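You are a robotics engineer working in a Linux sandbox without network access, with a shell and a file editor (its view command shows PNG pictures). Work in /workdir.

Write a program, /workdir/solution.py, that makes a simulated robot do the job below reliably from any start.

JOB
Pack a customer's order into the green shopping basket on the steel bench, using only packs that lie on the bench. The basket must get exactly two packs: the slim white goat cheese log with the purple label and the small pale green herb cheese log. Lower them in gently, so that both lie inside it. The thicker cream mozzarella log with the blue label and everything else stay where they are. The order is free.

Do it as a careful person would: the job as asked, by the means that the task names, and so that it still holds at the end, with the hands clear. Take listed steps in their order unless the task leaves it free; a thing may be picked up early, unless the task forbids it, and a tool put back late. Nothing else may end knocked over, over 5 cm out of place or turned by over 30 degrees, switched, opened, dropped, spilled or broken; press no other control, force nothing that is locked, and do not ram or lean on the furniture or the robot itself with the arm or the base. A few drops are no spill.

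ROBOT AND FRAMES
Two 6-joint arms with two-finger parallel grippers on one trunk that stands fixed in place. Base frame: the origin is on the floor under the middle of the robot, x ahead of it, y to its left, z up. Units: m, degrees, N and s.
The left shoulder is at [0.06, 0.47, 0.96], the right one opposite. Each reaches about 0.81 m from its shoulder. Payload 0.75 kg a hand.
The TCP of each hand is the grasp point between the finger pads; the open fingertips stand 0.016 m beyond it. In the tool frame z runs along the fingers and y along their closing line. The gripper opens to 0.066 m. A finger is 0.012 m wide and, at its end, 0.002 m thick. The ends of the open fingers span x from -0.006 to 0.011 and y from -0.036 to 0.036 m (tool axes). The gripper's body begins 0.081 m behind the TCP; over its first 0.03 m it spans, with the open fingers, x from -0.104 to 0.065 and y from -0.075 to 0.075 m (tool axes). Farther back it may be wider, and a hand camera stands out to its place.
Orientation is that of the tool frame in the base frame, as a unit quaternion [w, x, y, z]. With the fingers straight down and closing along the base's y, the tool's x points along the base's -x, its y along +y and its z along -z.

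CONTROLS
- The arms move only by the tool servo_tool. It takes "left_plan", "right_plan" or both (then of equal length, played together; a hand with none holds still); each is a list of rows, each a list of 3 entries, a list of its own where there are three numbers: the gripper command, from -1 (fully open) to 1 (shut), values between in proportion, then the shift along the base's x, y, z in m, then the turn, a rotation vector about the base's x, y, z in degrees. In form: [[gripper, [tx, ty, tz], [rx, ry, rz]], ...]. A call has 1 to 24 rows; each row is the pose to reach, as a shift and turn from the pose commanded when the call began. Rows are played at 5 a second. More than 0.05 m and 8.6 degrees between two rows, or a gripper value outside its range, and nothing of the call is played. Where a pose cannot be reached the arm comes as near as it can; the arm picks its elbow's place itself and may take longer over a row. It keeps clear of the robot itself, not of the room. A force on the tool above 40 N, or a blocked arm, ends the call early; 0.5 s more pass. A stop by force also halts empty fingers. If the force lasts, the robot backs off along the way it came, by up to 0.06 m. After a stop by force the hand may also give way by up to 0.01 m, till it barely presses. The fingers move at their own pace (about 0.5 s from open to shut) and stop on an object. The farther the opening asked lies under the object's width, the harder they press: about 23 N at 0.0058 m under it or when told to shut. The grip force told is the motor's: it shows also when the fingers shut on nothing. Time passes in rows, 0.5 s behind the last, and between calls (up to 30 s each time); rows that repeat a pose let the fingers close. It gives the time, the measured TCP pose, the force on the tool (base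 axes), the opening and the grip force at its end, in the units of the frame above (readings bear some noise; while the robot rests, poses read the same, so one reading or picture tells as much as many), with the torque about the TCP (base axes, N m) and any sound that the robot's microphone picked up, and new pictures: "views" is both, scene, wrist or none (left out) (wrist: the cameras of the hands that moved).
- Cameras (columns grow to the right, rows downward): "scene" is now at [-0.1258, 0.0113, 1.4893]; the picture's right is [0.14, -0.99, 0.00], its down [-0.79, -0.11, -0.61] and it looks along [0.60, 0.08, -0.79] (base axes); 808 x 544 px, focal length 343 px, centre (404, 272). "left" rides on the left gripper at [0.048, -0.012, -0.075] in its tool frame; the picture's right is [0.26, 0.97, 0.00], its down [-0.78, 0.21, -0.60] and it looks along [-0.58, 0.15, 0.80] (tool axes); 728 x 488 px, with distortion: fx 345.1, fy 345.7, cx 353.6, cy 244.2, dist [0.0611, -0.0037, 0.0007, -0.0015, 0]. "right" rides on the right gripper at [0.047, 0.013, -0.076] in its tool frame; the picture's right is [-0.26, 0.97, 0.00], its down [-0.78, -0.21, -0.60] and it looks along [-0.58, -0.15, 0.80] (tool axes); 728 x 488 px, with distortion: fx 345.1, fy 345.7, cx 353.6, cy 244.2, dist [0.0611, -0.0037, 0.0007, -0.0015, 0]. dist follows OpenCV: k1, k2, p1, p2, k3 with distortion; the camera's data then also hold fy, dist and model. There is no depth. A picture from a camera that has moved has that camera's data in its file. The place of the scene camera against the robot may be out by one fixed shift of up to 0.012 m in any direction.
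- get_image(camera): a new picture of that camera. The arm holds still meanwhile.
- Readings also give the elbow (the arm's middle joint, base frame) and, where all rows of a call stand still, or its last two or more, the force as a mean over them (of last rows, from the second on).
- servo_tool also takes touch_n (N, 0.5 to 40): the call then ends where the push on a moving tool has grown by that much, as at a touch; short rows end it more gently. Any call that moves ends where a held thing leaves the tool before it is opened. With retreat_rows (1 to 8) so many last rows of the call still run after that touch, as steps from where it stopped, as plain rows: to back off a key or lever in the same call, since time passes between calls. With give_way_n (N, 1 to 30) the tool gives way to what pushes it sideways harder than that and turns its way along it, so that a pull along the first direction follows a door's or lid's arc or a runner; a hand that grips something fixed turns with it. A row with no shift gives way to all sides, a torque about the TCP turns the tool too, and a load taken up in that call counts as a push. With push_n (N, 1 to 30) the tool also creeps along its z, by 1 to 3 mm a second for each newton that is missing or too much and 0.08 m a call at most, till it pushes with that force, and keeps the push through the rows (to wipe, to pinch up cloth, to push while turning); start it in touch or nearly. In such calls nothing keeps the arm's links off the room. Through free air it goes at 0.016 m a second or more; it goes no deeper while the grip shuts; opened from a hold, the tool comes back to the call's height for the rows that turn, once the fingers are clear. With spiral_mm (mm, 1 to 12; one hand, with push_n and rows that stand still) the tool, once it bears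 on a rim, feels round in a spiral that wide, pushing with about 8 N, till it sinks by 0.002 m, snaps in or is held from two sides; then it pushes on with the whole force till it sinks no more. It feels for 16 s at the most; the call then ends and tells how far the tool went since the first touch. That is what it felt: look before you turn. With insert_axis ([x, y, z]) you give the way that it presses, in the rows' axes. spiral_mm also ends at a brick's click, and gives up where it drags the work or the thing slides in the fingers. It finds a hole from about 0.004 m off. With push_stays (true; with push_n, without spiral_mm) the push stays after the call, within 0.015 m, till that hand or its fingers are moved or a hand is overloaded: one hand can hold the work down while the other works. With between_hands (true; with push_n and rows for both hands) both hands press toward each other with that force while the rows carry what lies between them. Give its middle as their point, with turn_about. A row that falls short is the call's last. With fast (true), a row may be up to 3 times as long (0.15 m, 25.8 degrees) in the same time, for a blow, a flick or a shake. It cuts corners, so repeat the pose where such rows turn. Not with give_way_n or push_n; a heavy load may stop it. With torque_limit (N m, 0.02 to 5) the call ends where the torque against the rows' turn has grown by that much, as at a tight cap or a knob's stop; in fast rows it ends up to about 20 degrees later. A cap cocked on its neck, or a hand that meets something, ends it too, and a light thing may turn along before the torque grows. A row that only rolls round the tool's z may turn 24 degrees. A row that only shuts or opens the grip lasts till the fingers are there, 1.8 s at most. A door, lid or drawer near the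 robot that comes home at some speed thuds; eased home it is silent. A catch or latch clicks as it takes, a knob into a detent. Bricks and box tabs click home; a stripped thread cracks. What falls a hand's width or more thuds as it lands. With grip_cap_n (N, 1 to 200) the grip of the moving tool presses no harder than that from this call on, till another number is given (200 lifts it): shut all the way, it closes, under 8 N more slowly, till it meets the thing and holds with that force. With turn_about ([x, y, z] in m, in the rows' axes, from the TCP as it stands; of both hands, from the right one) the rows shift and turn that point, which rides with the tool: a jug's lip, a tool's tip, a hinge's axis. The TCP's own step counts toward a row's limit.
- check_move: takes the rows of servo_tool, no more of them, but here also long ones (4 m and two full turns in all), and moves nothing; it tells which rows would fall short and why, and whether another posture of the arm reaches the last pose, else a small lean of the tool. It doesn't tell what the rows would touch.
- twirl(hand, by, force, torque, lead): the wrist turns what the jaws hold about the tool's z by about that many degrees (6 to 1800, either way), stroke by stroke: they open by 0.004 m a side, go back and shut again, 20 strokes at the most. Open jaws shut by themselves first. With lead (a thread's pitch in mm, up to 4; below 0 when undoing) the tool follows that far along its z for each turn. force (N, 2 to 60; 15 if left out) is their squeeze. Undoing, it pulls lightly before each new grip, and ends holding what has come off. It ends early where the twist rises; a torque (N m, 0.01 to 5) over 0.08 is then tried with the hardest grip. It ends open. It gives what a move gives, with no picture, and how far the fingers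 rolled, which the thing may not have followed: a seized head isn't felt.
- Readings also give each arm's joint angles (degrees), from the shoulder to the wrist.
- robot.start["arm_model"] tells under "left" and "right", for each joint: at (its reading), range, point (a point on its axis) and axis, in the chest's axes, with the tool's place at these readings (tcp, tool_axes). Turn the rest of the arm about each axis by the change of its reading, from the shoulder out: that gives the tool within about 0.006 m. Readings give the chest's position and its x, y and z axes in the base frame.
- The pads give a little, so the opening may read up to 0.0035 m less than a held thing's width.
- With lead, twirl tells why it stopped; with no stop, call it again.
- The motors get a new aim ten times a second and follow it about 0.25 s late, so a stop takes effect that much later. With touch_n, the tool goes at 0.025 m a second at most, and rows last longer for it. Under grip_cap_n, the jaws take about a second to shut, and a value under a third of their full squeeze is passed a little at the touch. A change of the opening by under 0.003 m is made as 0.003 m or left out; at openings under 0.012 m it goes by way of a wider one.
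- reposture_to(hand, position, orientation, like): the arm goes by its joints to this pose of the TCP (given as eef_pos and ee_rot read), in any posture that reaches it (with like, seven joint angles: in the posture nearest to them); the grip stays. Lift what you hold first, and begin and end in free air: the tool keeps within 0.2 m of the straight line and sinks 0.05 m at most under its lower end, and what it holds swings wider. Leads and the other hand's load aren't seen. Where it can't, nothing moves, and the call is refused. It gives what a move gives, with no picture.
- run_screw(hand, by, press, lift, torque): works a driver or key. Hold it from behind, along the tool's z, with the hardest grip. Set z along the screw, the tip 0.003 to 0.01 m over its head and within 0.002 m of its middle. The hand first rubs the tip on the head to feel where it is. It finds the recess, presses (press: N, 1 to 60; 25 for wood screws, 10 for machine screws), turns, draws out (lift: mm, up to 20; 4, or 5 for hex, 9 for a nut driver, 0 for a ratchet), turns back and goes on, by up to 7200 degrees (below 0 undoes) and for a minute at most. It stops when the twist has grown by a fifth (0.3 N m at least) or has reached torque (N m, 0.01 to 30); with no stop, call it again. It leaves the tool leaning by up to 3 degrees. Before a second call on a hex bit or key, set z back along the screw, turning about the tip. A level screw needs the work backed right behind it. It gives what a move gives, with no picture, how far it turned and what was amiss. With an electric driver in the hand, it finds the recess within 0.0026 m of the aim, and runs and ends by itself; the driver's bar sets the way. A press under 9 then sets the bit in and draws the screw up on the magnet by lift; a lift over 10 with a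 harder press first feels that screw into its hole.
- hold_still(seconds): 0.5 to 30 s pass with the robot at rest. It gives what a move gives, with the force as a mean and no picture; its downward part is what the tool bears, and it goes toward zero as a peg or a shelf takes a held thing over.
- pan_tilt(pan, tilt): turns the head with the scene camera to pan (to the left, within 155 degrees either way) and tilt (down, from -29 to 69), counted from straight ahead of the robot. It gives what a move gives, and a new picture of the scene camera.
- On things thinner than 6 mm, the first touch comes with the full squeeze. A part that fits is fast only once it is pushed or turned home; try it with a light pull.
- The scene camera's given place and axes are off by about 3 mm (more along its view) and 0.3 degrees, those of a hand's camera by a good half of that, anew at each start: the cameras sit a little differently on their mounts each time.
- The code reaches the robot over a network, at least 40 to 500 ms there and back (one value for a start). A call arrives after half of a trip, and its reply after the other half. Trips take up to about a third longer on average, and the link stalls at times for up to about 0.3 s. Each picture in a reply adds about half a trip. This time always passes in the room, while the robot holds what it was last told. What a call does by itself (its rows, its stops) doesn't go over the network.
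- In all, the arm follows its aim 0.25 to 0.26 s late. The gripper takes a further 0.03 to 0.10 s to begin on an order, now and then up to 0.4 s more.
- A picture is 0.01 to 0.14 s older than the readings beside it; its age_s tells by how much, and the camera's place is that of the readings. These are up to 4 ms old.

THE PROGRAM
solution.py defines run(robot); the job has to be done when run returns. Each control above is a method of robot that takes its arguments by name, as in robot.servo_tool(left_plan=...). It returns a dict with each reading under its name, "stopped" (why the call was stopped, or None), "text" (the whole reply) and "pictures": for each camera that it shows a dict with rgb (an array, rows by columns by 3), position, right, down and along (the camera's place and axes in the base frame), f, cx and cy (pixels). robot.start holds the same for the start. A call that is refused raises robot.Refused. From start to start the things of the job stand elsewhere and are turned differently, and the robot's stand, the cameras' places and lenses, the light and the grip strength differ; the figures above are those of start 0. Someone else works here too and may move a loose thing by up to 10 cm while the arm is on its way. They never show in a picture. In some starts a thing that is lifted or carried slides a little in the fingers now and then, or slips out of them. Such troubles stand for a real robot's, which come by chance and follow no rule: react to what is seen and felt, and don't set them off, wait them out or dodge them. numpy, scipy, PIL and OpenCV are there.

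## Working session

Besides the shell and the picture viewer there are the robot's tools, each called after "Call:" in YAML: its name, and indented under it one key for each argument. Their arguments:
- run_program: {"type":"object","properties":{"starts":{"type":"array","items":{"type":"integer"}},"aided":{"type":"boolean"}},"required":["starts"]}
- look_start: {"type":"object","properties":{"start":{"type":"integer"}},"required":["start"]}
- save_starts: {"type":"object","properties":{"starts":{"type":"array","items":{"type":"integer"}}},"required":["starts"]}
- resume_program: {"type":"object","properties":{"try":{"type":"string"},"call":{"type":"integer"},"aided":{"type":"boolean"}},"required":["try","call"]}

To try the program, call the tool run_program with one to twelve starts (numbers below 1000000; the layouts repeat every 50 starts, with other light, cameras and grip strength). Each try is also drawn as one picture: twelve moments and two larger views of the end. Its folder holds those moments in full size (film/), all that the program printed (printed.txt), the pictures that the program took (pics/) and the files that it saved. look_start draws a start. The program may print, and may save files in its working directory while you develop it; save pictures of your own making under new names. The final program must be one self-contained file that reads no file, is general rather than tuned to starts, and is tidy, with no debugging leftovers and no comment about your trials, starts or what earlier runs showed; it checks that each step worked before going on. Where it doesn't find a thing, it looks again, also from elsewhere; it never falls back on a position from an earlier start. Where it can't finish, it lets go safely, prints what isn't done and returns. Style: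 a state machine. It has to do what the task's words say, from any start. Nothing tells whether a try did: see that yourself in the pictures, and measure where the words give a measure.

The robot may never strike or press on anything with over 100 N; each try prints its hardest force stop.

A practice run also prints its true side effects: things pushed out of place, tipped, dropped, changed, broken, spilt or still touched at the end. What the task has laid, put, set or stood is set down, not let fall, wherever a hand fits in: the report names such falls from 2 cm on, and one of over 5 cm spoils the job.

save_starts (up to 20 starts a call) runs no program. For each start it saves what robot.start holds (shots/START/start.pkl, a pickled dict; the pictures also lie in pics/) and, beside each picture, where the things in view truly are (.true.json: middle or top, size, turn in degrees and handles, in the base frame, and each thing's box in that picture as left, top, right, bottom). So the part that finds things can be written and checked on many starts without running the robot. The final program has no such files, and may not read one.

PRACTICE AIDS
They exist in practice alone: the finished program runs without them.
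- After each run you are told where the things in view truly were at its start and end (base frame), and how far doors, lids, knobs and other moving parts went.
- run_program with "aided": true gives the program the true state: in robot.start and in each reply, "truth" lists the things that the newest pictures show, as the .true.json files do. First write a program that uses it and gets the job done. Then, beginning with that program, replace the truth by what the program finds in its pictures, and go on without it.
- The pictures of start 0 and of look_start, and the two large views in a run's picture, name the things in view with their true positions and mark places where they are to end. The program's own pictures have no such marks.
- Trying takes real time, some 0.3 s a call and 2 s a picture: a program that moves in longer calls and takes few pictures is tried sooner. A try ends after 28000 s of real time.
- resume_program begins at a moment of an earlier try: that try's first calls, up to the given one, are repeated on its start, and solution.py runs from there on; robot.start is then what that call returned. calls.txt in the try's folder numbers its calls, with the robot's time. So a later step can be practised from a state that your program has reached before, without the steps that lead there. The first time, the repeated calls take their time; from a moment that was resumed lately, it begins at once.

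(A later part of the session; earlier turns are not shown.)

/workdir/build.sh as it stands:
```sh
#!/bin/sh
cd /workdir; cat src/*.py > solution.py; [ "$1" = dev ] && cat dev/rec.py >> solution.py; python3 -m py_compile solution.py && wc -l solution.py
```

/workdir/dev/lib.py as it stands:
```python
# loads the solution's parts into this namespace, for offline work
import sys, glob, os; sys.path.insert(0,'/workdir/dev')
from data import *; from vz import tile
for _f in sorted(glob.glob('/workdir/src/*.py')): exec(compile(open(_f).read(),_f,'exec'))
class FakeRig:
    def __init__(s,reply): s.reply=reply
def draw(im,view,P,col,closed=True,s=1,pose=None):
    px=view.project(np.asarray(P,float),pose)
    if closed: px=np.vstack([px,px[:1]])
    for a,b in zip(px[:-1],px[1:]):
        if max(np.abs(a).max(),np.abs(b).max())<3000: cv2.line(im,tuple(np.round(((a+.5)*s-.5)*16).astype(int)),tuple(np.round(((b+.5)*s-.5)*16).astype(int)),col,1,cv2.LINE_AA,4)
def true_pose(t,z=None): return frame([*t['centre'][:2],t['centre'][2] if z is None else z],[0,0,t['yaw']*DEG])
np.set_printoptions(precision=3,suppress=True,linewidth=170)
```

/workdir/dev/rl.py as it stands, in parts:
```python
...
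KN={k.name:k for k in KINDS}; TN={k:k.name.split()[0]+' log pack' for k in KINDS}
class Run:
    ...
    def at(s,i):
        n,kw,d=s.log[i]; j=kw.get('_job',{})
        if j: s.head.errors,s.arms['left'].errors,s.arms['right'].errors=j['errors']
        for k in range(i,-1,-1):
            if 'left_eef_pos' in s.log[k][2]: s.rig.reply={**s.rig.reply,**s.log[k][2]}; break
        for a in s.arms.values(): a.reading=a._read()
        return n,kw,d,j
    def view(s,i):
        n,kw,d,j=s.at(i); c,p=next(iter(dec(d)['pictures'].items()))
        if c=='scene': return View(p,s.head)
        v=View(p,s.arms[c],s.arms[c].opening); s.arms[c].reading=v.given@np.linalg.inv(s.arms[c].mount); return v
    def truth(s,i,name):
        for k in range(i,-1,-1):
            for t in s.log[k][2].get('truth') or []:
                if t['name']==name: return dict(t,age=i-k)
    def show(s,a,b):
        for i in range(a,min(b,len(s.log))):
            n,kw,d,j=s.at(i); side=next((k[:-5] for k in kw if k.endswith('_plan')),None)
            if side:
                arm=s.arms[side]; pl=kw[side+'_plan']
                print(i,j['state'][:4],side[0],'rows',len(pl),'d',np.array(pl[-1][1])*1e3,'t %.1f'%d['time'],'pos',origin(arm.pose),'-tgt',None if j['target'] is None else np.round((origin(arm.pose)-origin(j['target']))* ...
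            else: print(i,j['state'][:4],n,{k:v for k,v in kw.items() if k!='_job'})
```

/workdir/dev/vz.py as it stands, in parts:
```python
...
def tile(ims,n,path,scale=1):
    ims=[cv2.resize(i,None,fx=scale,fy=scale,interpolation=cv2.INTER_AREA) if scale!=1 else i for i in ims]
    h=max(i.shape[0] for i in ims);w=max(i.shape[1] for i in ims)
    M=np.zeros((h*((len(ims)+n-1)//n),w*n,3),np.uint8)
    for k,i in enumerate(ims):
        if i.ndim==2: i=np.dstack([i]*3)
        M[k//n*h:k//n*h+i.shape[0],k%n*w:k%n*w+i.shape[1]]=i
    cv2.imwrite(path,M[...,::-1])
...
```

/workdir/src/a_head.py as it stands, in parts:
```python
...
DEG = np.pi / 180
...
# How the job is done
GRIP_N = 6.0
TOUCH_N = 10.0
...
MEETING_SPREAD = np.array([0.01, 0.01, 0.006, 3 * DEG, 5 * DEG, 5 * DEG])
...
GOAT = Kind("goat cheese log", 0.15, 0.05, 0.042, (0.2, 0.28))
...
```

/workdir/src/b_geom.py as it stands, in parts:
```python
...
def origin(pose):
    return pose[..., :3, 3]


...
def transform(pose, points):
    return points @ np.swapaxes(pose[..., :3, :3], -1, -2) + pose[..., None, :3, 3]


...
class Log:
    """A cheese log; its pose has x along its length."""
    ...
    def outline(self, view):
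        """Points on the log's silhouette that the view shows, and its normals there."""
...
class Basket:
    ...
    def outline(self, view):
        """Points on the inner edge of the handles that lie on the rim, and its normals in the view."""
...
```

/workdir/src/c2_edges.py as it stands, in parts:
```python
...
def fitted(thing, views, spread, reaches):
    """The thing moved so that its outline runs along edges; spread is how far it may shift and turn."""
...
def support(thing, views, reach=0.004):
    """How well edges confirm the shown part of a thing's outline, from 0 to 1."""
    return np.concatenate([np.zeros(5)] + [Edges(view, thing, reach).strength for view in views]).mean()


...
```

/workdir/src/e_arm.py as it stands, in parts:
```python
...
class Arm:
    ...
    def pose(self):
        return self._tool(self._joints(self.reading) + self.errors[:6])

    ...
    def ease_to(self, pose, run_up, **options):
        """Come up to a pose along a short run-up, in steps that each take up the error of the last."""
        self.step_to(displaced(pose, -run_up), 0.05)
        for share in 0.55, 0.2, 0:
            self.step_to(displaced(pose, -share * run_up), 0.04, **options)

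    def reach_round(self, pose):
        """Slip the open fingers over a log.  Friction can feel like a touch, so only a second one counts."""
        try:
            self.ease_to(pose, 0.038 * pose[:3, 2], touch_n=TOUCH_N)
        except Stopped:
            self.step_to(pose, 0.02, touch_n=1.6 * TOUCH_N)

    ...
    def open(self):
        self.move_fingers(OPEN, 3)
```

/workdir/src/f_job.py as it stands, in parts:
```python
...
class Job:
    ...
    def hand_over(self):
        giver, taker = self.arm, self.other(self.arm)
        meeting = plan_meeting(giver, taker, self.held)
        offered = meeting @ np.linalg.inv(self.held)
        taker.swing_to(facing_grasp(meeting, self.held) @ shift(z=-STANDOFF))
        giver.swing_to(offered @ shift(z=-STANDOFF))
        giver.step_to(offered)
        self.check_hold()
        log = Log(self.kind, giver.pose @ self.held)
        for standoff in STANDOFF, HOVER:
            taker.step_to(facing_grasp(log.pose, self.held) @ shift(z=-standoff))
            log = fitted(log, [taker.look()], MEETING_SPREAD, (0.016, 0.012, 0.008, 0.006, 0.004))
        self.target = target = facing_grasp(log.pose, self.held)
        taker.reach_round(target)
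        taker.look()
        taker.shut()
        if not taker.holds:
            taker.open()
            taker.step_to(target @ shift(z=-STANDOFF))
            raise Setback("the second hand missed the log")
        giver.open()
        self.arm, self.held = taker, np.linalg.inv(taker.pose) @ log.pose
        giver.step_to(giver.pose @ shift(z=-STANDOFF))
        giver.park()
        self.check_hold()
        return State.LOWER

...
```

Call:
run_program:
  starts: [11,9]
  aided: true

```text
start 11: the program ran to its end; ended at 214 s after 121 calls; force stops 0; side effects: goat log pack is still touched; picture: runs/011_start11/film.png
truly, at the start (base frame, m): goat log pack middle [0.357, 0.267, 0.821], turned 58.0 degrees; shopping basket middle [0.445, -0.111, 0.915], turned 3.0 degrees; herb log pack middle [0.42, -0.412, 0.821], turned 5.0 degrees; mozzarella log pack middle [0.39, -0.54, 0.825], turned 0.0 degrees; shopping basket left handle middle [0.283, -0.119, 1.034], turned to 90.0 degrees (shut 90.0, open -12.0); tub lid middle [0.575, -0.35, 0.885], turned -90.0 degrees; tub lid middle [0.57, -0.48, 0.851], turned -90.0 degrees; herb feta tub middle [0.57, -0.48, 0.826], turned -90.0 degrees; tub lid middle [0.58, -0.61, 0.86], turned -80.0 degrees; expired brined feta tub middle [0.575, -0.35, 0.843], turned -90.0 degrees; spare price tag middle [0.56, 0.47, 0.801], turned -90.0 degrees
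truly, at the end (base frame, m): goat log pack middle [0.422, -0.069, 1.187], turned 150.0 degrees; shopping basket middle [0.445, -0.111, 0.915], turned 3.0 degrees; herb log pack middle [0.367, -0.124, 0.825], turned 93.0 degrees; shopping basket left handle middle [0.283, -0.119, 1.035], turned to 90.0 degrees (shut 90.0, open -12.0); shopping basket right handle middle [0.607, -0.101, 1.034], turned to 90.0 degrees (shut 90.0, open -12.0); tub lid middle [0.575, -0.35, 0.885], turned -90.0 degrees
truly, parts that move: shopping basket left handle turns from 90 (shut) to -12 (open) degrees: 90 at the start, 90 to 90 on the way, 90 at the end; deli scale tare button slides from 0 (shut) to 2 (open) mm: -0 at the start, -0 to -0 on the way, -0 at the end; shopping basket right handle turns from 90 (shut) to -12 (open) degrees: 90 at the start, 90 to 90 on the way, 90 at the end; sealer switch turns from -22 (shut) to 22 (open) degrees: -22 at the start, -22 to -22 on the way, -22 at the end
approach: the log isn't under the hand
inspect (np.float64(0.17), np.True_)
   [119] touch: stopped in row 3 (right hand): the force on the tool changed
   [120] touch: stopped in row 4 (right hand): the force on the tool changed
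hand_over: the right arm stopped in row 4 (right hand): the force on the tool changed by as much as was asked; the commanded pose now lies on the row's line, as far along as the tool got
Not done: the goat cheese log isn't in the basket.
surv1 cali4 sear38 choo44 appr44 reco49 sear53 choo56 appr56 gras61 lift66 lowe74 rele84 insp88 sear91 choo91 appr91 gras96 lift101 hand109 reco121 fini121 t=214

start 9: the program ran to its end; ended at 215 s after 123 calls; force stops 0; side effects: goat log pack is still touched; picture: runs/011_start9/film.png
truly, at the start (base frame, m): goat log pack middle [0.396, 0.233, 0.821], turned -165.0 degrees; shopping basket middle [0.47, -0.07, 0.915], turned -90.0 degrees; herb log pack middle [0.463, -0.398, 0.821], turned 50.0 degrees; shopping basket right handle middle [0.471, -0.232, 1.034], turned to 90.0 degrees (shut 90.0, open -12.0); shopping basket left handle middle [0.471, 0.092, 1.034], turned to 90.0 degrees (shut 90.0, open -12.0)
truly, at the end (base frame, m): goat log pack middle [0.407, 0.043, 1.187], turned 49.0 degrees; shopping basket middle [0.47, -0.07, 0.915], turned -90.0 degrees; herb log pack middle [0.467, -0.029, 0.825], turned 97.0 degrees; shopping basket left handle middle [0.471, 0.092, 1.034], turned to 90.0 degrees (shut 90.0, open -12.0); shopping basket right handle middle [0.471, -0.232, 1.034], turned to 90.0 degrees (shut 90.0, open -12.0)
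truly, parts that move: shopping basket right handle turns from 90 (shut) to -12 (open) degrees: 90 at the start, 90 to 90 on the way, 90 at the end; shopping basket left handle turns from 90 (shut) to -12 (open) degrees: 90 at the start, 90 to 90 on the way, 90 at the end; deli scale tare button slides from 0 (shut) to 2 (open) mm: -0 at the start, -0 to -0 on the way, -0 at the end; print button slides from 0 (shut) to 3 (open) mm: -0 at the start, -0 to -0 on the way, -0 at the end; sealer switch turns from -22 (shut) to 22 (open) degrees: -22 at the start, -22 to -22 on the way, -22 at the end
approach: the log isn't under the hand
   [64] touch: stopped in row 4 (right hand): the force on the tool changed
inspect (np.float64(0.07), np.False_)
   [100] touch: stopped in row 3 (left hand): the force on the tool changed 
   [121] touch: stopped in row 2 (right hand): the force on the tool changed
   [122] touch: stopped in row 5 (right hand): the force on the tool changed
hand_over: the right arm stopped in row 5 (right hand): the force on the tool changed by as much as was asked; the commanded pose now lies on the row's line, as far along as the tool got
Not done: the goat cheese log isn't in the basket.
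surv1 cali4 sear38 choo44 appr44 reco49 sear53 choo56 appr56 gras61 lift67 lowe75 rele85 insp89 sear92 choo92 appr92 gras97 lift103 hand111 reco123 fini123 t=215
```

```bash
cd /workdir && cat > /tmp/t5.py <<'E'
exec(open('/workdir/dev/rl.py').read())
ims=[]
for name,a,b in (('011_start11',109,122),('011_start9',111,124)):
    r=Run(name); r.show(a,b)
    for i in range(a,b):
        n,kw,d,j=r.at(i)
        if n=='get_image' and (kw['camera']=='right' or i==b-1):
            v=r.view(i); im=v.rgb.copy(); L=Log(GOAT,r.arms['left'].pose@j['held']); draw(im,v,transform(L.pose,L.outline(v)[0]),(255,0,0))
            if kw['camera']=='right':
                F=fitted(L,[v],MEETING_SPREAD,(0.016,0.012,0.008,0.006,0.004)); draw(im,v,transform(F.pose,F.outline(v)[0]),(0,255,255)); M=np.linalg.inv(L.pose)@F.pose; print('fit',origin(M)*1e3,Rotation.from_matrix(M[:3,:3]).as_rotvec()/DEG,support(F,[v]))
            else: im=cv2.resize(im[60:300,230:590],None,fx=2,fy=2)
            ims.append(im)
    print('taker in giver',origin(np.linalg.inv(r.arms['left'].pose)@r.arms['right'].pose)*1e3)
tile([ims[i] for i in (0,3,1,4,2,5)],2,'/tmp/o.png',0.9)
E
python3 /tmp/t5.py
```

```text
109 HAND r rows 24 d [213.24  407.229  19.202] t 198.4 pos [ 0.425 -0.142  1.189] -tgt [  64.4 -418.9  363.7] F [1.9, -1.3, 6.4] w 0.0661 g 0.0 
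110 HAND l rows 17 d [  53.044 -252.294   33.644] t 202.5 pos [0.419 0.023 1.17 ] -tgt [  58.8 -253.6  344.4] F [2.9, -0.1, 3.8] w 0.05 g 5.1 
111 HAND l rows 10 d [ -4.553 -79.442  15.999] t 205.2 pos [ 0.418 -0.056  1.178] -tgt [  57.4 -332.6  352.5] F [-17.5, 17.0, -7.3] w 0.05 g 5.7 
112 HAND get_image {'camera': 'left'}
113 HAND get_image {'camera': 'scene'}
114 HAND r rows 4 d [-3.175 -7.006 17.489] t 207.2 pos [ 0.428 -0.144  1.191] -tgt [  67.7 -421.2  365.6] F [16.7, 6.0, 1.5] w 0.0661 g 0.1 
115 HAND get_image {'camera': 'right'}
116 HAND r rows 5 d [ 5.349 23.399  5.841] t 209.3 pos [ 0.427 -0.125  1.206] -tgt [  66.6 -402.3  380.8] F [-13.9, -7.9, -5.9] w 0.0661 g 0.0 
117 HAND get_image {'camera': 'right'}
118 HAND r rows 4 d [  2.789  12.109 -12.934] t 211.1 pos [ 0.429 -0.113  1.2  ] -tgt [ -3.  -38.7  -1.6] F [1.8, -1.4, 6.8] w 0.0661 g 0.1 
119 HAND r rows 5 d [ 1.801 18.366  7.596] t 212.4 pos [ 0.431 -0.111  1.201] -tgt [ -1.5 -36.9  -0.9] F [6.1, 5.0, 5.4] w 0.0661 g 0.1 stopped in row 3 (right hand): the force on the tool changed by as much as was asked; the commanded pose now lies on the row's line, as far along as t
120 HAND r rows 13 d [ 4.22  39.263 -1.522] t 213.9 pos [ 0.432 -0.11   1.2  ] -tgt [ -0.4 -35.8  -2.1] F [5.4, 4.3, 4.3] w 0.0661 g 0.1 stopped in row 4 (right hand): the force on the tool changed by as much as was asked; the commanded pose now lies on the row's line, as far along as t
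121 FINI get_image {'camera': 'scene'}
fit [-5.856  0.626 -3.478] [ 0.497 -1.145 -0.112] 0.4296597753165498
fit [-4.239 -0.682 -5.295] [ 0.732 -1.544  1.077] 0.4342866095724892
taker in giver [-27.217   2.986  52.586]
111 HAND r rows 19 d [200.461 540.958  -5.011] t 198.7 pos [ 0.424 -0.023  1.168] -tgt [  33.9 -249.9  342.6] F [-10.6, -8.3, -1.9] w 0.066 g 0.0 
112 HAND l rows 20 d [  10.366 -108.522   54.447] t 203.3 pos [0.426 0.142 1.187] -tgt [ 35.5 -84.6 361.7] F [14.3, -5.6, -0.4] w 0.0498 g 3.6 
113 HAND l rows 10 d [  3.142 -82.946   8.285] t 206.0 pos [0.425 0.064 1.202] -tgt [  35.  -162.7  377.3] F [-12.9, 8.9, -6.9] w 0.0498 g 3.8 
114 HAND get_image {'camera': 'left'}
115 HAND get_image {'camera': 'scene'}
116 HAND r rows 5 d [-11.14   -5.445  28.773] t 208.2 pos [ 0.421 -0.024  1.18 ] -tgt [  30.5 -250.8  354.6] F [4.5, 3.0, -4.0] w 0.066 g 0.0 
117 HAND get_image {'camera': 'right'}
118 HAND r rows 5 d [ 0.366 25.573 -5.91 ] t 210.1 pos [ 0.413 -0.003  1.191] -tgt [  23.  -229.8  365.6] F [-14.9, -13.0, -5.5] w 0.066 g 0.0 
119 HAND get_image {'camera': 'right'}
120 HAND r rows 4 d [ 3.07  19.091 -4.849] t 212.1 pos [0.418 0.016 1.185] -tgt [  1.9 -37.6   2.3] F [-9.3, -10.5, -3.3] w 0.066 g 0.4 
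121 HAND r rows 5 d [-0.958 16.757 -1.842] t 213.1 pos [0.418 0.019 1.185] -tgt [  1.6 -35.4   2.7] F [4.4, 4.4, 2.2] w 0.066 g 0.0 stopped in row 2 (right hand): the force on the tool changed by as much as was asked; the commanded pose now lies on the row's line, as far along as t
122 HAND r rows 12 d [-0.806 38.11  -5.988] t 214.7 pos [0.418 0.022 1.184] -tgt [  1.7 -32.3   1.2] F [10.5, 11.6, 5.0] w 0.066 g 0.6 stopped in row 5 (right hand): the force on the tool changed by as much as was asked; the commanded pose now lies on the row's line, as far along as t
123 FINI get_image {'camera': 'scene'}
fit [ 0.174 -2.389  0.41 ] [ 0.152  0.396 -2.781] 0.27187428523854074
fit [0.849 0.249 0.103] [-0.058  0.435 -1.893] 0.19041012807767213
taker in giver [-21.788  -1.269  40.92 ]
```

View /tmp/o.png

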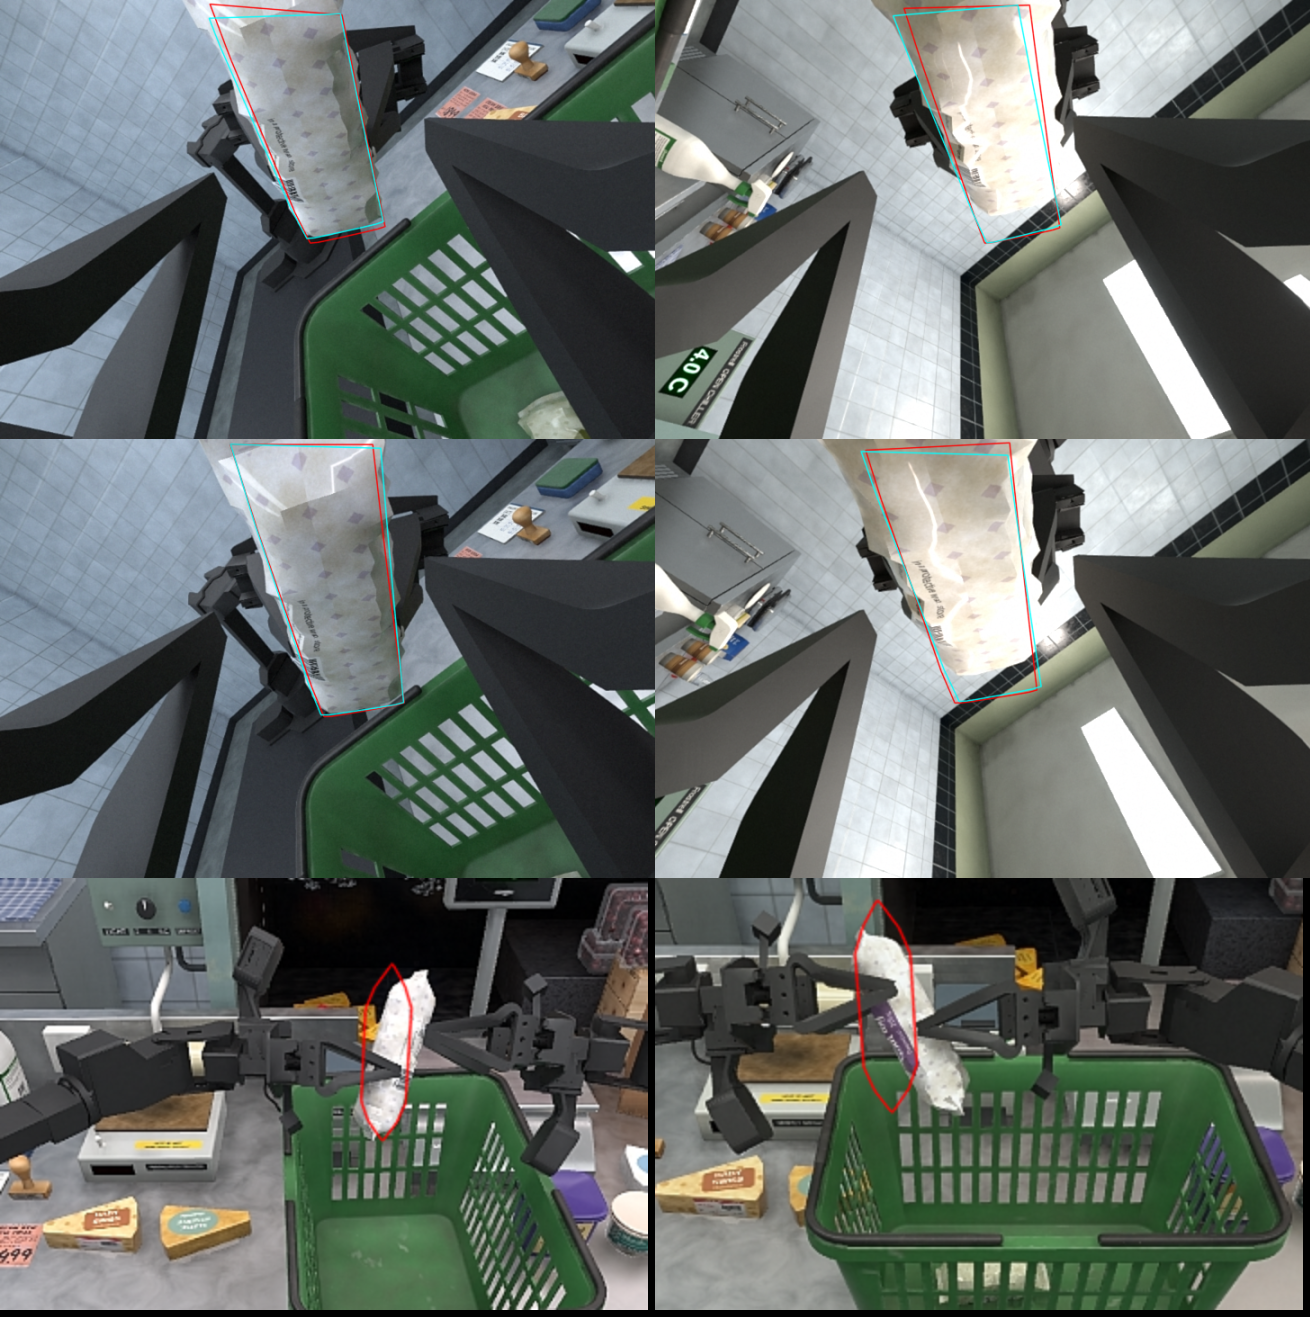

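```bash
cd /workdir && cat >> dev/rl.py <<'E'
def inhand(r,a=0,b=999):
    for i in range(a,min(b,len(r.log))):
        n,kw,d,j=r.at(i)
        if n=='get_image' and j['state'] in('LIFT','LOWER','RELEASE','HAND_OVER') and kw['camera']==j['arm']:
            r.view(i); arm=r.arms[j['arm']]; k=KN[j['kind']]; t=r.truth(i,TN[k]); L=arm.pose@j['held']
            print(i,j['state'][:4],j['arm'][0],'held',np.round(origin(j['held'])*1e3),'true-est (tool)',np.round(arm.pose[:3,:3].T@(np.array(t['centre'])-origin(L))*1e3,1),'tilt true %d est %.0f'%(t['tilt'],np.degrees(np.arccos(L[2,2]))),'z %.3f'%t['centre'][2],'age',t['age'],'w',arm.opening,'g',r.rig.reply[arm.side+'_gripper_force'])
E
cat > /tmp/t6.py <<'E'
exec(open('/workdir/dev/rl.py').read())
for n in sys.argv[1:]: print(n); inhand(Run(n))
E
python3 /tmp/t6.py 010_start1 010_start4 011_start11 011_start9; ls runs/00[2-6]*; head -c 1500 runs/00[2-6]*/printed.txt
```

```text
010_start1
66 LIFT r held [0. 0. 4.] true-est (tool) [ 1.4  3.1 -0.8] tilt true 0 est 0 z 0.821 age 0 w 0.0482 g 4.3
69 LIFT r held [0. 0. 4.] true-est (tool) [ 2.5  2.5 -1. ] tilt true 1 est 1 z 0.872 age 0 w 0.0482 g 4.6
72 LIFT r held [0. 0. 4.] true-est (tool) [ 2.3  2.  -0.1] tilt true 2 est 1 z 1.131 age 0 w 0.0482 g 5.0
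75 LOWE r held [0. 0. 4.] true-est (tool) [-4.9  1.2 -2.2] tilt true 5 est 5 z 1.125 age 0 w 0.0482 g 4.4
78 LOWE r held [0. 0. 4.] true-est (tool) [-5.4  4.  -2.1] tilt true 2 est 2 z 0.878 age 0 w 0.0482 g 4.3
84 RELE r held [0. 0. 4.] true-est (tool) [-6.   4.2 -2.1] tilt true 1 est 3 z 0.826 age 0 w 0.0482 g 4.8
101 LIFT l held [0. 0. 4.] true-est (tool) [ 2.2  4.6 -1.7] tilt true 0 est 0 z 0.821 age 0 w 0.0502 g 4.9
104 LIFT l held [0. 0. 4.] true-est (tool) [ 2.1  5.5 -1.9] tilt true 1 est 1 z 0.874 age 0 w 0.0498 g 5.1
107 LIFT l held [0. 0. 4.] true-est (tool) [ 2.6  6.  -2.2] tilt true 1 est 1 z 1.132 age 0 w 0.0498 g 4.9
110 LOWE l held [0. 0. 4.] true-est (tool) [ 2.2 -5.5 -1.3] tilt true 9 est 10 z 1.123 age 0 w 0.0498 g 5.1
113 LOWE l held [0. 0. 4.] true-est (tool) [ 1.1 -4.  -1. ] tilt true 2 est 2 z 0.877 age 0 w 0.0498 g 5.7
119 RELE l held [0. 0. 4.] true-est (tool) [ 1.3 -4.  -1.2] tilt true 2 est 2 z 0.827 age 0 w 0.0498 g 5.2
010_start4
54 LIFT r held [ 0. -0.  4.] true-est (tool) [ 9.2 -2.6  2.1] tilt true 0 est 0 z 0.821 age 0 w 0.0478 g 5.9
57 LIFT r held [ 0. -0.  4.] true-est (tool) [10.5 -2.1  2. ] tilt true 1 est 1 z 0.868 age 0 w 0.0475 g 5.9
60 LIFT r held [ 0. -0.  4.] true-est (tool) [11.2 -2.7  2.1] tilt true 6 est 7 z 1.133 age 0 w 0.0475 g 5.8
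63 LOWE r held [ 0. -0.  4.] true-est (tool) [4.3 5.9 1.1] tilt true 21 est 21 z 1.127 age 0 w 0.0475 g 6.0
66 LOWE r held [ 0. -0.  4.] true-est (tool) [4.1 5.1 1.3] tilt true 8 est 8 z 0.870 age 0 w 0.0475 g 5.7
72 RELE r held [ 0. -0.  4.] true-est (tool) [3.4 4.9 2.1] tilt true 1 est 8 z 0.825 age 0 w 0.0475 g 5.7
89 LIFT l held [ 0. -0.  4.] true-est (tool) [ 0.2 -3.4 -1.4] tilt true 0 est 0 z 0.821 age 0 w 0.05 g 6.0
92 LIFT l held [ 0. -0.  4.] true-est (tool) [ 0.  -3.3 -2.1] tilt true 1 est 1 z 0.872 age 0 w 0.05 g 5.5
95 LIFT l held [ 0. -0.  4.] true-est (tool) [ 0.9 -4.4 -1.8] tilt true 2 est 1 z 1.134 age 0 w 0.05 g 6.0
98 LOWE l held [ 0. -0.  4.] true-est (tool) [ 1.2 -4.5 -2.9] tilt true 16 est 16 z 1.123 age 0 w 0.05 g 5.7
101 LOWE l held [ 0. -0.  4.] true-est (tool) [ 0.5 -5.1 -2.4] tilt true 7 est 7 z 0.889 age 0 w 0.05 g 6.1
107 RELE l held [ 0. -0.  4.] true-est (tool) [ 0.7 -4.5 -2. ] tilt true 6 est 6 z 0.841 age 0 w 0.05 g 5.8
011_start11
66 LIFT r held [0. 0. 4.] true-est (tool) [-2.8  0.4 -0.9] tilt true 0 est 1 z 0.821 age 0 w 0.0483 g 5.1
69 LIFT r held [0. 0. 4.] true-est (tool) [-2.6  0.3 -1.2] tilt true 1 est 1 z 0.873 age 0 w 0.0483 g 4.9
72 LIFT r held [0. 0. 4.] true-est (tool) [-1.7  0.6 11.2] tilt true 5 est 1 z 1.119 age 0 w 0.0479 g 4.4
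75 LOWE r held [0. 0. 4.] true-est (tool) [-1.6  1.9 18.1] tilt true 8 est 2 z 1.105 age 0 w 0.0479 g 4.5
78 LOWE r held [0. 0. 4.] true-est (tool) [-1.3  1.7 18.4] tilt true 8 est 1 z 0.859 age 0 w 0.0479 g 4.9
84 RELE r held [0. 0. 4.] true-est (tool) [-2.9  0.9  1. ] tilt true 0 est 1 z 0.825 age 0 w 0.0483 g 5.1
101 LIFT l held [-11.  -0.   4.] true-est (tool) [0.4 2.3 0.3] tilt true 0 est 0 z 0.821 age 0 w 0.05 g 6.0
104 LIFT l held [-11.  -0.   4.] true-est (tool) [-0.8  2.7  3.8] tilt true 14 est 1 z 0.866 age 0 w 0.05 g 5.7
107 LIFT l held [-11.  -0.   4.] true-est (tool) [-0.2  1.7  4.2] tilt true 14 est 0 z 1.128 age 0 w 0.05 g 5.6
112 HAND l held [-11.  -0.   4.] true-est (tool) [ 1.1 -1.3  7. ] tilt true 78 est 90 z 1.187 age 0 w 0.05 g 5.7
011_start9
67 LIFT r held [-0. -0.  4.] true-est (tool) [-0.9 -1.   0.5] tilt true 0 est 0 z 0.821 age 0 w 0.048 g 3.7
70 LIFT r held [-0. -0.  4.] true-est (tool) [-0.8 -0.4  0.8] tilt true 0 est 1 z 0.870 age 0 w 0.048 g 4.5
73 LIFT r held [-0. -0.  4.] true-est (tool) [-2.9 -0.1  4.1] tilt true 4 est 1 z 1.123 age 0 w 0.0478 g 3.7
76 LOWE r held [-0. -0.  4.] true-est (tool) [-2.  -2.2  3.6] tilt true 16 est 14 z 1.117 age 0 w 0.0478 g 4.2
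79 LOWE r held [-0. -0.  4.] true-est (tool) [-0.7 -1.4  3.8] tilt true 9 est 6 z 0.872 age 0 w 0.0478 g 4.6
85 RELE r held [-0. -0.  4.] true-est (tool) [ 0.4 -1.6  2.9] tilt true 0 est 5 z 0.825 age 0 w 0.0478 g 4.0
103 LIFT l held [-11.   0.   4.] true-est (tool) [2.9 4.2 0.4] tilt true 0 est 0 z 0.821 age 0 w 0.05 g 4.2
106 LIFT l held [-11.   0.   4.] true-est (tool) [ 5.7  5.  15.7] tilt true 45 est 1 z 0.854 age 0 w 0.05 g 3.7
109 LIFT l held [-11.   0.   4.] true-est (tool) [ 8.5  5.9 18.3] tilt true 51 est 2 z 1.113 age 0 w 0.05 g 3.6
114 HAND l held [-11.   0.   4.] true-est (tool) [-11.8   7.7  14.7] tilt true 115 est 91 z 1.187 age 0 w 0.0498 g 3.8
runs/002_start0:
calls.txt
film
film.png
log.pkl
pics
printed.txt
solution.py

runs/003_start10:
calls.txt
film
film.png
log.pkl
pics
printed.txt
solution.py

runs/003_start4:
calls.txt
film
film.png
log.pkl
pics
printed.txt
solution.py

runs/004_start11:
calls.txt
film
film.png
log.pkl
pics
printed.txt
solution.py

runs/005_start0:
calls.txt
film
film.png
log.pkl
pics
printed.txt
solution.py

runs/006_start0:
calls.txt
film
film.png
log.pkl
moves.txt
pics
printed.txt
solution.py
==> runs/002_start0/printed.txt <==
[{'name': 'goat log pack', 'centre': [0.38, 0.35, 0.821], 'size': [0.15, 0.05, 0.042], 'yaw': -73.0, 'tilt': 0, 'foot_top_z': [0.8, 0.842]}, {'name': 'shopping basket', 'centre': [0.528, -0.031, 0.915], 'size': [0.43, 0.3, 0.23], 'yaw': -179.0, 'tilt': 0, 'foot_top_z': [0.8, 1.03]}, {'name': 'herb log pack', 'centre': [0.436, -0.387, 0.821], 'size': [0.13, 0.05, 0.042], 'yaw': -34.0, 'tilt': 0, 'foot_top_z': [0.8, 0.842]}, {'name': 'mozzarella log pack', 'centre': [0.49, -0.49, 0.825], 'size': [0.15, 0.064, 0.05], 'yaw': 0.0, 'tilt': 0, 'foot_top_z': [0.8, 0.85]}]
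time: 1.2
left_eef_pos: [0.3001, 0.4701, 1.1579]
left_ee_rot: [-0.004, 0.0, 1.0, 0.0]
left_wrist_force: [-0.4, 0.9, -1.7]
left_moment: [-0.03, -0.32, -0.06]
left_width: 0.0659
left_gripper_force: 0.2
left_joint angles: [0.0, -19.3, 0.0, 90.8, 0.0, 109.0, -0.1]
left_elbow: [0.017, 0.4699, 1.2629]
right_eef_pos: [0.3005, -0.47, 1.1579]
right_ee_rot: [-0.003, -0.002, 1.0, -0.001]
right_wrist_force: [-1.2, 0.1, -0.9]
right_moment: [-0.05, -0.25, -0.04]
right_width: 0.0659
right_gripper_force: 0.0
right_joint angles: [0.1, -19.2, 0.0, 90.8, -0.1, 108.9, -0.2]
right_elbow: [0.0172, -0.47, 1.2631]
chest position: [-0.0002, -0.0001, 0.9599]
chest axes: [[1.0, 0.0, 0.0], [0.0, 1.0, 0.0], [0.0, 0.0, 1.0]]
head pan, tilt: [0.0, 45.1]
h1.10 left t 4.1 cmd [0.38 0.35 1.1 ] err mm [-2.6  1.  -0.7] rot [-0.3  0.5  0.5] F [-13.5, 5.7, -10.5] w 0.0659 0.2 [20.3, -3.2, 0.0, 86.3, 0.4, 97.3, -52.2]
h1.0 left t 5.6 cmd [0.38 0.35 1.  ]
==> runs/003_start10/printed.txt <==
v right t 2.7 cmd [ 0.3  -0.49  1.16] err mm [ 0.4 -0.3 -1.9] rot [0.2 0.5 0.1] F [-3.3, 0.6, -4.6] w 0.0659 0.1 [-4.9, -19.1, 0.0, 90.6, 0.1, 108.9, -5.0]
v right t 4.7 cmd [ 0.3  -0.49  1.08] err mm [ 2.6 -0.1 -2.6] rot [-0.   0.6  0.1] F [11.2, -1.6, 6.4] w 0.0659 0.1 [-4.7, -21.4, 0.0, 108.3, 0.0, 93.7, -4.9]
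v right t 6.7 cmd [ 0.3  -0.49  1.  ] err mm [0.5 0.6 1.7] rot [-0.1 -0.5  0.1] F [1.0, -1.8, 5.6] w 0.0659 0.1 [-4.6, -21.4, 0.0, 122.9, 0.0, 78.2, -4.7]
v right t 8.6 cmd [ 0.33 -0.49  0.92] err mm [-0.2  1.1  3.2] rot [-0.1 -0.5  0.1] F [0.9, -1.4, 6.5] w 0.0659 0.0 [-3.9, -10.3, 0.0, 128.8, -0.1, 61.1, -4.0]
v right t 10.6 cmd [ 0.33 -0.49  1.  ] err mm [-0.8 -1.2 -7. ] rot [-0.   1.1 -0.1] F [1.7, 1.1, -9.2] w 0.0659 0.0 [-4.4, -14.4, 0.0, 118.4, -0.1, 77.2, -4.4]
v right t 12.8 cmd [ 0.33 -0.49  1.1 ] err mm [ 0.5 -1.7 -6.1] rot [-0.   1.  -0.2] F [-0.7, -1.3, -7.4] w 0.0659 0.1 [-4.5, -15.7, 0.0, 100.2, -0.1, 96.5, -4.4]
v right t 14.8 cmd [ 0.4  -0.49  1.1 ] err mm [-2.7 -0.9 -1.9] rot [-0.1 -0.1  0.1] F [-11.2, -0.4, -8.9] w 0.0659 0.1 [-3.5, -3.7, 0.0, 87.1, -0.1, 96.6, -3.7]
v right t 16.8 cmd [ 0.4  -0.57  1.1 ] err mm [-3.   1.3 -0.9] rot [-0.  -0.1 -0.1] F [-12.3, 4.5, -8.1] w 0.0659 0.0 [-16.3, -1.2, 0.0, 84.0, 0.0, 97.2, -16.3]
v right t 19.2 cmd [ 0.4  -0.43  1.1 ] err mm [ 1.5 -0.3 -6.7] rot [-0.1  1.1  0.1] F [-0.7, -0.9, -5.4] w 0.0659 0.1 [6.6, -2.0, 0.0, 86.0, 0.0, 97.1, 6.5]
v right t 22.0 cmd [ 0.4  -0.43  1.1 ] err mm [ 1.   0.1 -5.9] rot [-0
==> runs/003_start4/printed.txt <==
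v right t 2.5 cmd [ 0.3  -0.49  1.16] err mm [ 0.3  0.4 -1.5] rot [ 0.2  0.3 -0. ] F [-0.6, 1.5, -4.0] w 0.066 0.1 [-4.8, -19.2, 0.0, 90.6, 0.2, 108.9, -4.8]
v right t 4.3 cmd [ 0.3  -0.49  1.08] err mm [-0.4  0.4 -1.2] rot [0.3 0.8 0.1] F [10.8, 0.0, 7.4] w 0.066 0.2 [-4.8, -21.8, 0.0, 108.4, 0.2, 94.2, -4.9]
v right t 6.1 cmd [ 0.3  -0.49  1.  ] err mm [-1.8 -0.2  4. ] rot [ 0.2 -0.5  0.1] F [1.0, 0.4, 6.6] w 0.066 0.1 [-5.0, -21.9, 0.0, 122.8, 0.2, 78.7, -5.1]
v right t 7.9 cmd [ 0.33 -0.49  0.92] err mm [-1.3 -0.8  3.1] rot [ 0.2 -0.5  0.2] F [1.7, -1.7, 6.3] w 0.066 0.0 [-4.6, -10.4, 0.0, 128.9, 0.2, 61.1, -4.9]
v right t 9.8 cmd [ 0.33 -0.49  1.  ] err mm [-2.1 -0.5 -7.1] rot [0.3 1.1 0.1] F [1.1, -0.5, -9.4] w 0.066 0.0 [-4.5, -14.6, 0.0, 118.7, 0.2, 77.2, -4.8]
v right t 11.8 cmd [ 0.33 -0.49  1.1 ] err mm [ 0.4 -0.8 -5.1] rot [0.3 0.7 0.1] F [-3.6, -0.3, -8.6] w 0.066 0.2 [-4.5, -15.9, 0.0, 100.2, 0.2, 96.5, -4.7]
v right t 13.6 cmd [ 0.4  -0.49  1.1 ] err mm [-2.2 -0.5 -1.3] rot [ 0.2 -0.   0.2] F [-12.1, -1.1, -10.0] w 0.066 0.1 [-3.6, -3.6, 0.0, 86.8, 0.2, 96.8, -3.8]
v right t 15.4 cmd [ 0.4  -0.57  1.1 ] err mm [-1.7  1.6 -1.7] rot [ 0.3 -0.   0.1] F [-13.0, 3.8, -8.7] w 0.066 0.0 [-16.4, -0.9, 0.0, 83.7, 0.2, 97.2, -16.4]
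v right t 17.6 cmd [ 0.4  -0.43  1.1 ] err mm [ 0.9 -0.4 -7.5] rot [0.1 1.1 0.2] F [1.9, -0.6, -2.1] w 0.066 0.0 [6.5, -2.1, 0.0, 86.3, 0.2, 97.0, 6.3]
v right t 20.2 cmd [ 0.4  -0.43  1.1 ] err mm [ 0.7 -0.4 -6. ] rot [-0.4  1.2 -0. ] F [-0.4
==> runs/004_start11/printed.txt <==
 right t 2.9 cmd [ 0.3  -0.45  1.1 ] err mm [ 1.4 -0.4  1.1] rot [0. 1. 0.] F [12.8, -0.9, 8.7] w 0.0661 0.2 [4.6, -20.9, 0.0, 103.4, 0.1, 98.6, 4.6]
v right t 5.1 cmd [ 0.47 -0.33  1.  ] err mm [-6.1  0.1 -1. ] rot [-0.3  0.7  0. ] F [-16.1, -6.0, -4.0] w 0.0661 0.0 [19.1, 14.5, 0.0, 82.5, 0.0, 83.8, 19.1]
 left t 8.7 cmd [0.32 0.2  1.25] err mm [-0.2  3.4 -2.7] rot [0.1 1.  0.5] F [-10.1, 7.5, -14.3] w 0.0661 0.1 [28.0, -5.9, 0.0, 69.0, 34.8, 94.9, -51.1]
v left t 10.9 cmd [ 0.33 -0.02  1.16] err mm [ 0.   3.4 -5.2] rot [ 0.5  0.6 -0.4] F [-9.4, 15.5, -9.9] w 0.0661 0.2 [53.4, 12.0, 0.0, 69.8, 26.6, 55.1, -49.8]
v right t 13.1 cmd [ 0.47 -0.33  1.  ] err mm [-2.6  0.2 -0.9] rot [-0.6  0.1  0.3] F [-6.3, -3.1, 0.2] w 0.0661 0.1 [19.2, 14.8, 0.0, 82.1, -0.5, 83.4, 63.9]
v right t 15.5 cmd [ 0.47 -0.33  1.  ] err mm [-2.8 -0.6 -3.2] rot [-1.1  0.9  0.2] F [-17.3, -6.9, -7.1] w 0.0661 0.1 [19.2, 15.3, 0.0, 81.8, -0.7, 84.1, 109.1]
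v right t 19.1 cmd [ 0.47 -0.33  1.  ] err mm [-0.4  0.6 -4.6] rot [-0.5  0.3 -0.5] F [7.1, 2.4, 3.7] w 0.0661 0.0 [19.1, 15.4, 0.0, 82.0, -0.3, 83.1, 19.6]
v right t 22.6 cmd [ 0.47 -0.33  1.  ] err mm [-2.3 -0.7 -5. ] rot [ 0.2  1.1 -0.3] F [-8.3, -1.1, -3.4] w 0.0661 0.0 [18.6, 15.4, 0.0, 82.0, 0.5, 83.6, -71.2]
v right t 25.0 cmd [ 0.47 -0.33  1.  ] err mm [-2.8 -0.8 -4.1] rot [ 0.1  1.3 -0.5] F [-16.0, -6.5, -6.0] w 0.0661 0.0 [18.6, 15.4, 0.0, 81.9, 0.5, 83.9, -115.9]
v right t 30.0 cmd [ 0.4  -0.3   1.12] err mm [  2.4   1.6 -16.6] rot [-1.   1
==> runs/005_start0/printed.txt <==
h left t 4.0 cmd [0.38 0.35 1.  ] err mm [-0.8  0.1  4.2] rot [-0.5  0.1  0.5] F [1.6, 0.1, 5.6] w 0.0659 0.2 [20.3, -2.5, 0.0, 103.7, 0.4, 78.7, -52.2]
h left t 5.5 cmd [0.38 0.35 0.9 ] err mm [-0.4 -1.   6. ] rot [-0.3  0.1  0.2] F [1.6, -0.6, 6.2] w 0.0659 0.1 [20.5, 4.2, 0.0, 115.6, 0.4, 60.2, -52.5]
low left t 7.1 cmd [0.38  0.35  0.826] err mm [-0.6 -0.9  3.1] rot [-0.3  0.1  0.2] F [2.7, -1.0, 6.2] w 0.0659 0.1 [20.5, 13.2, 0.0, 121.1, 0.4, 45.7, -52.6]
shut left t 10.7 cmd [0.38  0.35  0.826] err mm [-0.9 -0.6  1.5] rot [-0.5 -0.1  0.1] F [-1.4, -0.1, 5.6] w 0.0507 6.0 [20.4, 13.3, 0.0, 121.3, 0.6, 45.2, -53.0]
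lift left t 13.0 cmd [0.38  0.35  0.876] err mm [ -8.3   2.  -14.2] rot [0.4 2.7 0.1] F [-0.1, 0.3, -13.3] w 0.0503 4.9 [20.4, 9.1, 0.0, 119.0, 0.6, 54.5, -53.0]
{'name': 'goat log pack', 'centre': [0.371, 0.353, 0.856], 'size': [0.15, 0.05, 0.042], 'yaw': -72.0, 'tilt': 2, 'foot_top_z': [0.833, 0.878]}
0.0503 [1.9, -1.8, -11.9] {'name': 'goat log pack', 'centre': [0.372, 0.352, 0.857], 'size': [0.15, 0.05, 0.042], 'yaw': -72.0, 'tilt': 2, 'foot_top_z': [0.835, 0.879]}
down left t 18.3 cmd [0.38  0.35  0.826] err mm [-2.4  0.3  3. ] rot [-0.4  0.2 -0.2] F [1.8, -1.7, 4.4] w 0.0503 5.6 [20.4, 13.0, 0.0, 121.5, 0.6, 45.6, -53.2]
{'name': 'goat log pack', 'centre': [0.377, 0.351, 0.822], 'size': [0.15, 0.05, 0.042], 'yaw': -72.0, 'tilt': 1, 'foot_top_z': [0.8, 0.845]}
open left t 20.0 cmd [0.38  0.35  0.826] err mm [-1.9  0.6  2.1] rot [-0.3  0.  -0.2] F [3.9, -0.
==> runs/006_start0/printed.txt <==
STOP stopped in row 4 (left hand): the held thing left the tool; the commanded pose is now the measured one
left 0.846 0 0.0 18.2 [0.3737, 0.3516, 0.87] [0.389, 0.296, 0.821] 0
left 0.851 0 0.0499 11.0 [0.3795, 0.2716, 0.8603] [0.38, 0.268, 0.855] 2
left 0.835 0.01 0.048 11.2 [0.3785, 0.2615, 0.8453] [0.376, 0.269, 0.851] 4
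left 0.835 0.02 0.048 10.3 [0.3778, 0.2499, 0.844] [0.371, 0.267, 0.85] 3
left 0.835 0.03 0.0476 10.8 [0.3756, 0.2397, 0.8442] [0.364, 0.269, 0.842] 27
STOP stopped in row 5 (right hand): the held thing left the tool; the commanded pose is now the measured one
right 0.846 0 0.0 17.6 [0.4283, -0.3893, 0.8733] [0.43, -0.389, 0.821] 1
STOP stopped in row 5 (right hand): the force on the tool passed its limit at 40 N (the readings are from after the stop); the commanded pose is now the measured one
right 0.851 0 0.0 1.3 [0.4269, -0.4037, 0.8992] [0.425, -0.403, 0.82] 1
STOP stopped in row 5 (right hand): the held thing left the tool; the commanded pose is now the measured one
right 0.835 0.01 0.0 0.0 [0.4333, -0.4085, 0.8735] [0.424, -0.399, 0.82] 1
STOP stopped in row 5 (right hand): the force on the tool passed its limit at 40 N (the readings are from after the stop); the commanded pose is now the measured one
right 0.835 0.02 0.0 15.2 [0.439, -0.4293, 0.8934] [0.415, -0.418, 0.819] 1
right 0.835 0.03 0.0 0.1 [0.4483, -0.4332, 0.8926] [0.415, -0.418, 0.819] 1
```

```bash
cd /workdir && tail -n 32 runs/006_start0/solution.py | cut -c1-220; cat > /tmp/t7.py <<'E'
exec(open('/workdir/dev/rl.py').read())
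ims=[]
for name,idx in (('011_start11',(69,72,75,104)),('011_start9',(103,106))):
    r=Run(name)
    for i in idx:
        v=r.view(i); j=r.log[i][1]['_job']; im=v.rgb.copy(); L=Log(KN[j['kind']],r.arms[j['arm']].pose@j['held']); draw(im,v,transform(L.pose,L.outline(v)[0]),(255,0,0)); ims.append(im)
tile(ims,3,'/tmp/o.png',0.7)
E
python3 /tmp/t7.py
```

```text
    def go(s,h,p,R,**kw):
        return s.rel(h,np.array(p)-s.cmd[h][0],R@s.cmd[h][1].T,**kw)
    def pic(s,c,tag=''):
        d=s.r.get_image(camera=c); LOG.append((tag,d)); return d
def truth(d,name):
    t=d['truth']
    if isinstance(t,dict): t=t.get('things',t)
    for th in t:
        if th['name']==name: return th
def LOGP(*a): print(*a,file=open('moves.txt','a'))
def run(robot):
    x=X(robot)
    try:
        d=robot.pan_tilt(pan=0,tilt=45); x.log('pan',d)
        for h,name,cap in (('left','goat log pack',11),('right','herb log pack',18)):
            th=truth(robot.start,name); c=np.array(th['centre']); yaw=(th['yaw']+90)%180-90
            R=down(yaw); u=-R[:,0]
            x.go(h,[c[0],c[1],1.0],R,tag='h')
            for zt,off in ((0.846,0),(0.851,0),(0.835,0.01),(0.835,0.02),(0.835,0.03)):
                c=np.array(truth(x.pic('scene'),name)['centre']); q=c[:2]+off*u[:2]
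                x.go(h,[*q,0.9],R,tag='h')
                x.go(h,[*q,zt],R,views='wrist',tag='low',step=0.015)
                x.grip[h]=1
                d=x.rel(h,np.zeros(3),hold=8,grip_cap_n=cap,views='wrist',tag='shut')
                d=x.rel(h,np.array([0,0,0.05]),step=0.01,hold=3,views='both',tag='lift'); pass
                d=robot.hold_still(seconds=3); x.log('hold',d);t=truth(x.pic('scene'),name);print(h,zt,off,d[h+'_width'],d[h+'_gripper_force'],d[h+'_eef_pos'],t['centre'],t['tilt'])
                d=x.rel(h,np.array([0,0,-0.05]),step=0.01,views='wrist',tag='down'); pass
                x.grip[h]=-1
                d=x.rel(h,np.zeros(3),hold=3,tag='open')
                x.rel(h,np.array([0,0,0.08]),tag='up')
            x.go(h,[c[0],c[1],1.10],R,tag='h1.10')
    finally: x.save()
```

View /tmp/o.png

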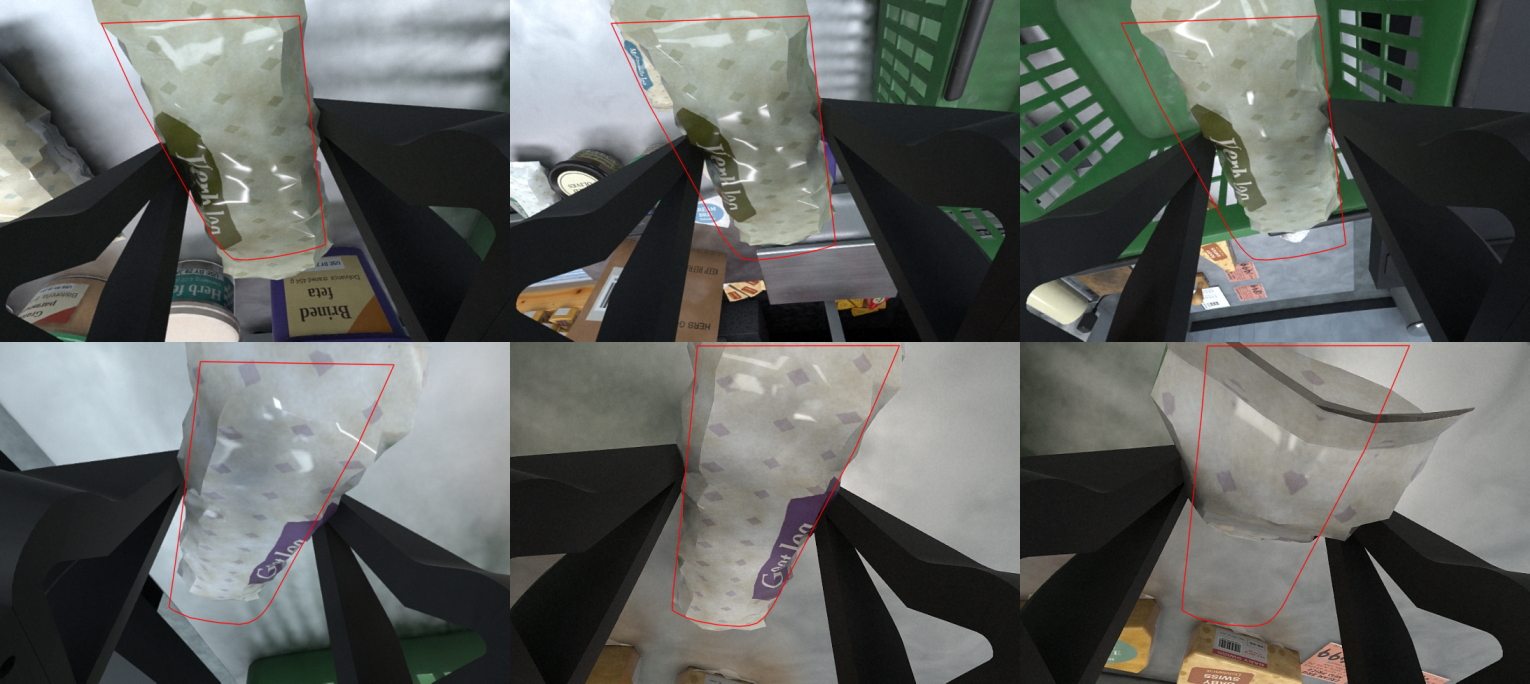

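```bash
cd /workdir && python3 - <<'E'
s=open('src/f_job.py').read()
s=s.replace("        taker.reach_round(target)\n","        taker.ease_to(target, 0.038 * target[:3, 2])\n")
open('src/f_job.py','w').write(s)
E
sed -i 's/^GRIP_N = 6.0/GRIP_N = 24.0/' src/a_head.py; ./build.sh dev
```

```text
1267 solution.py
```

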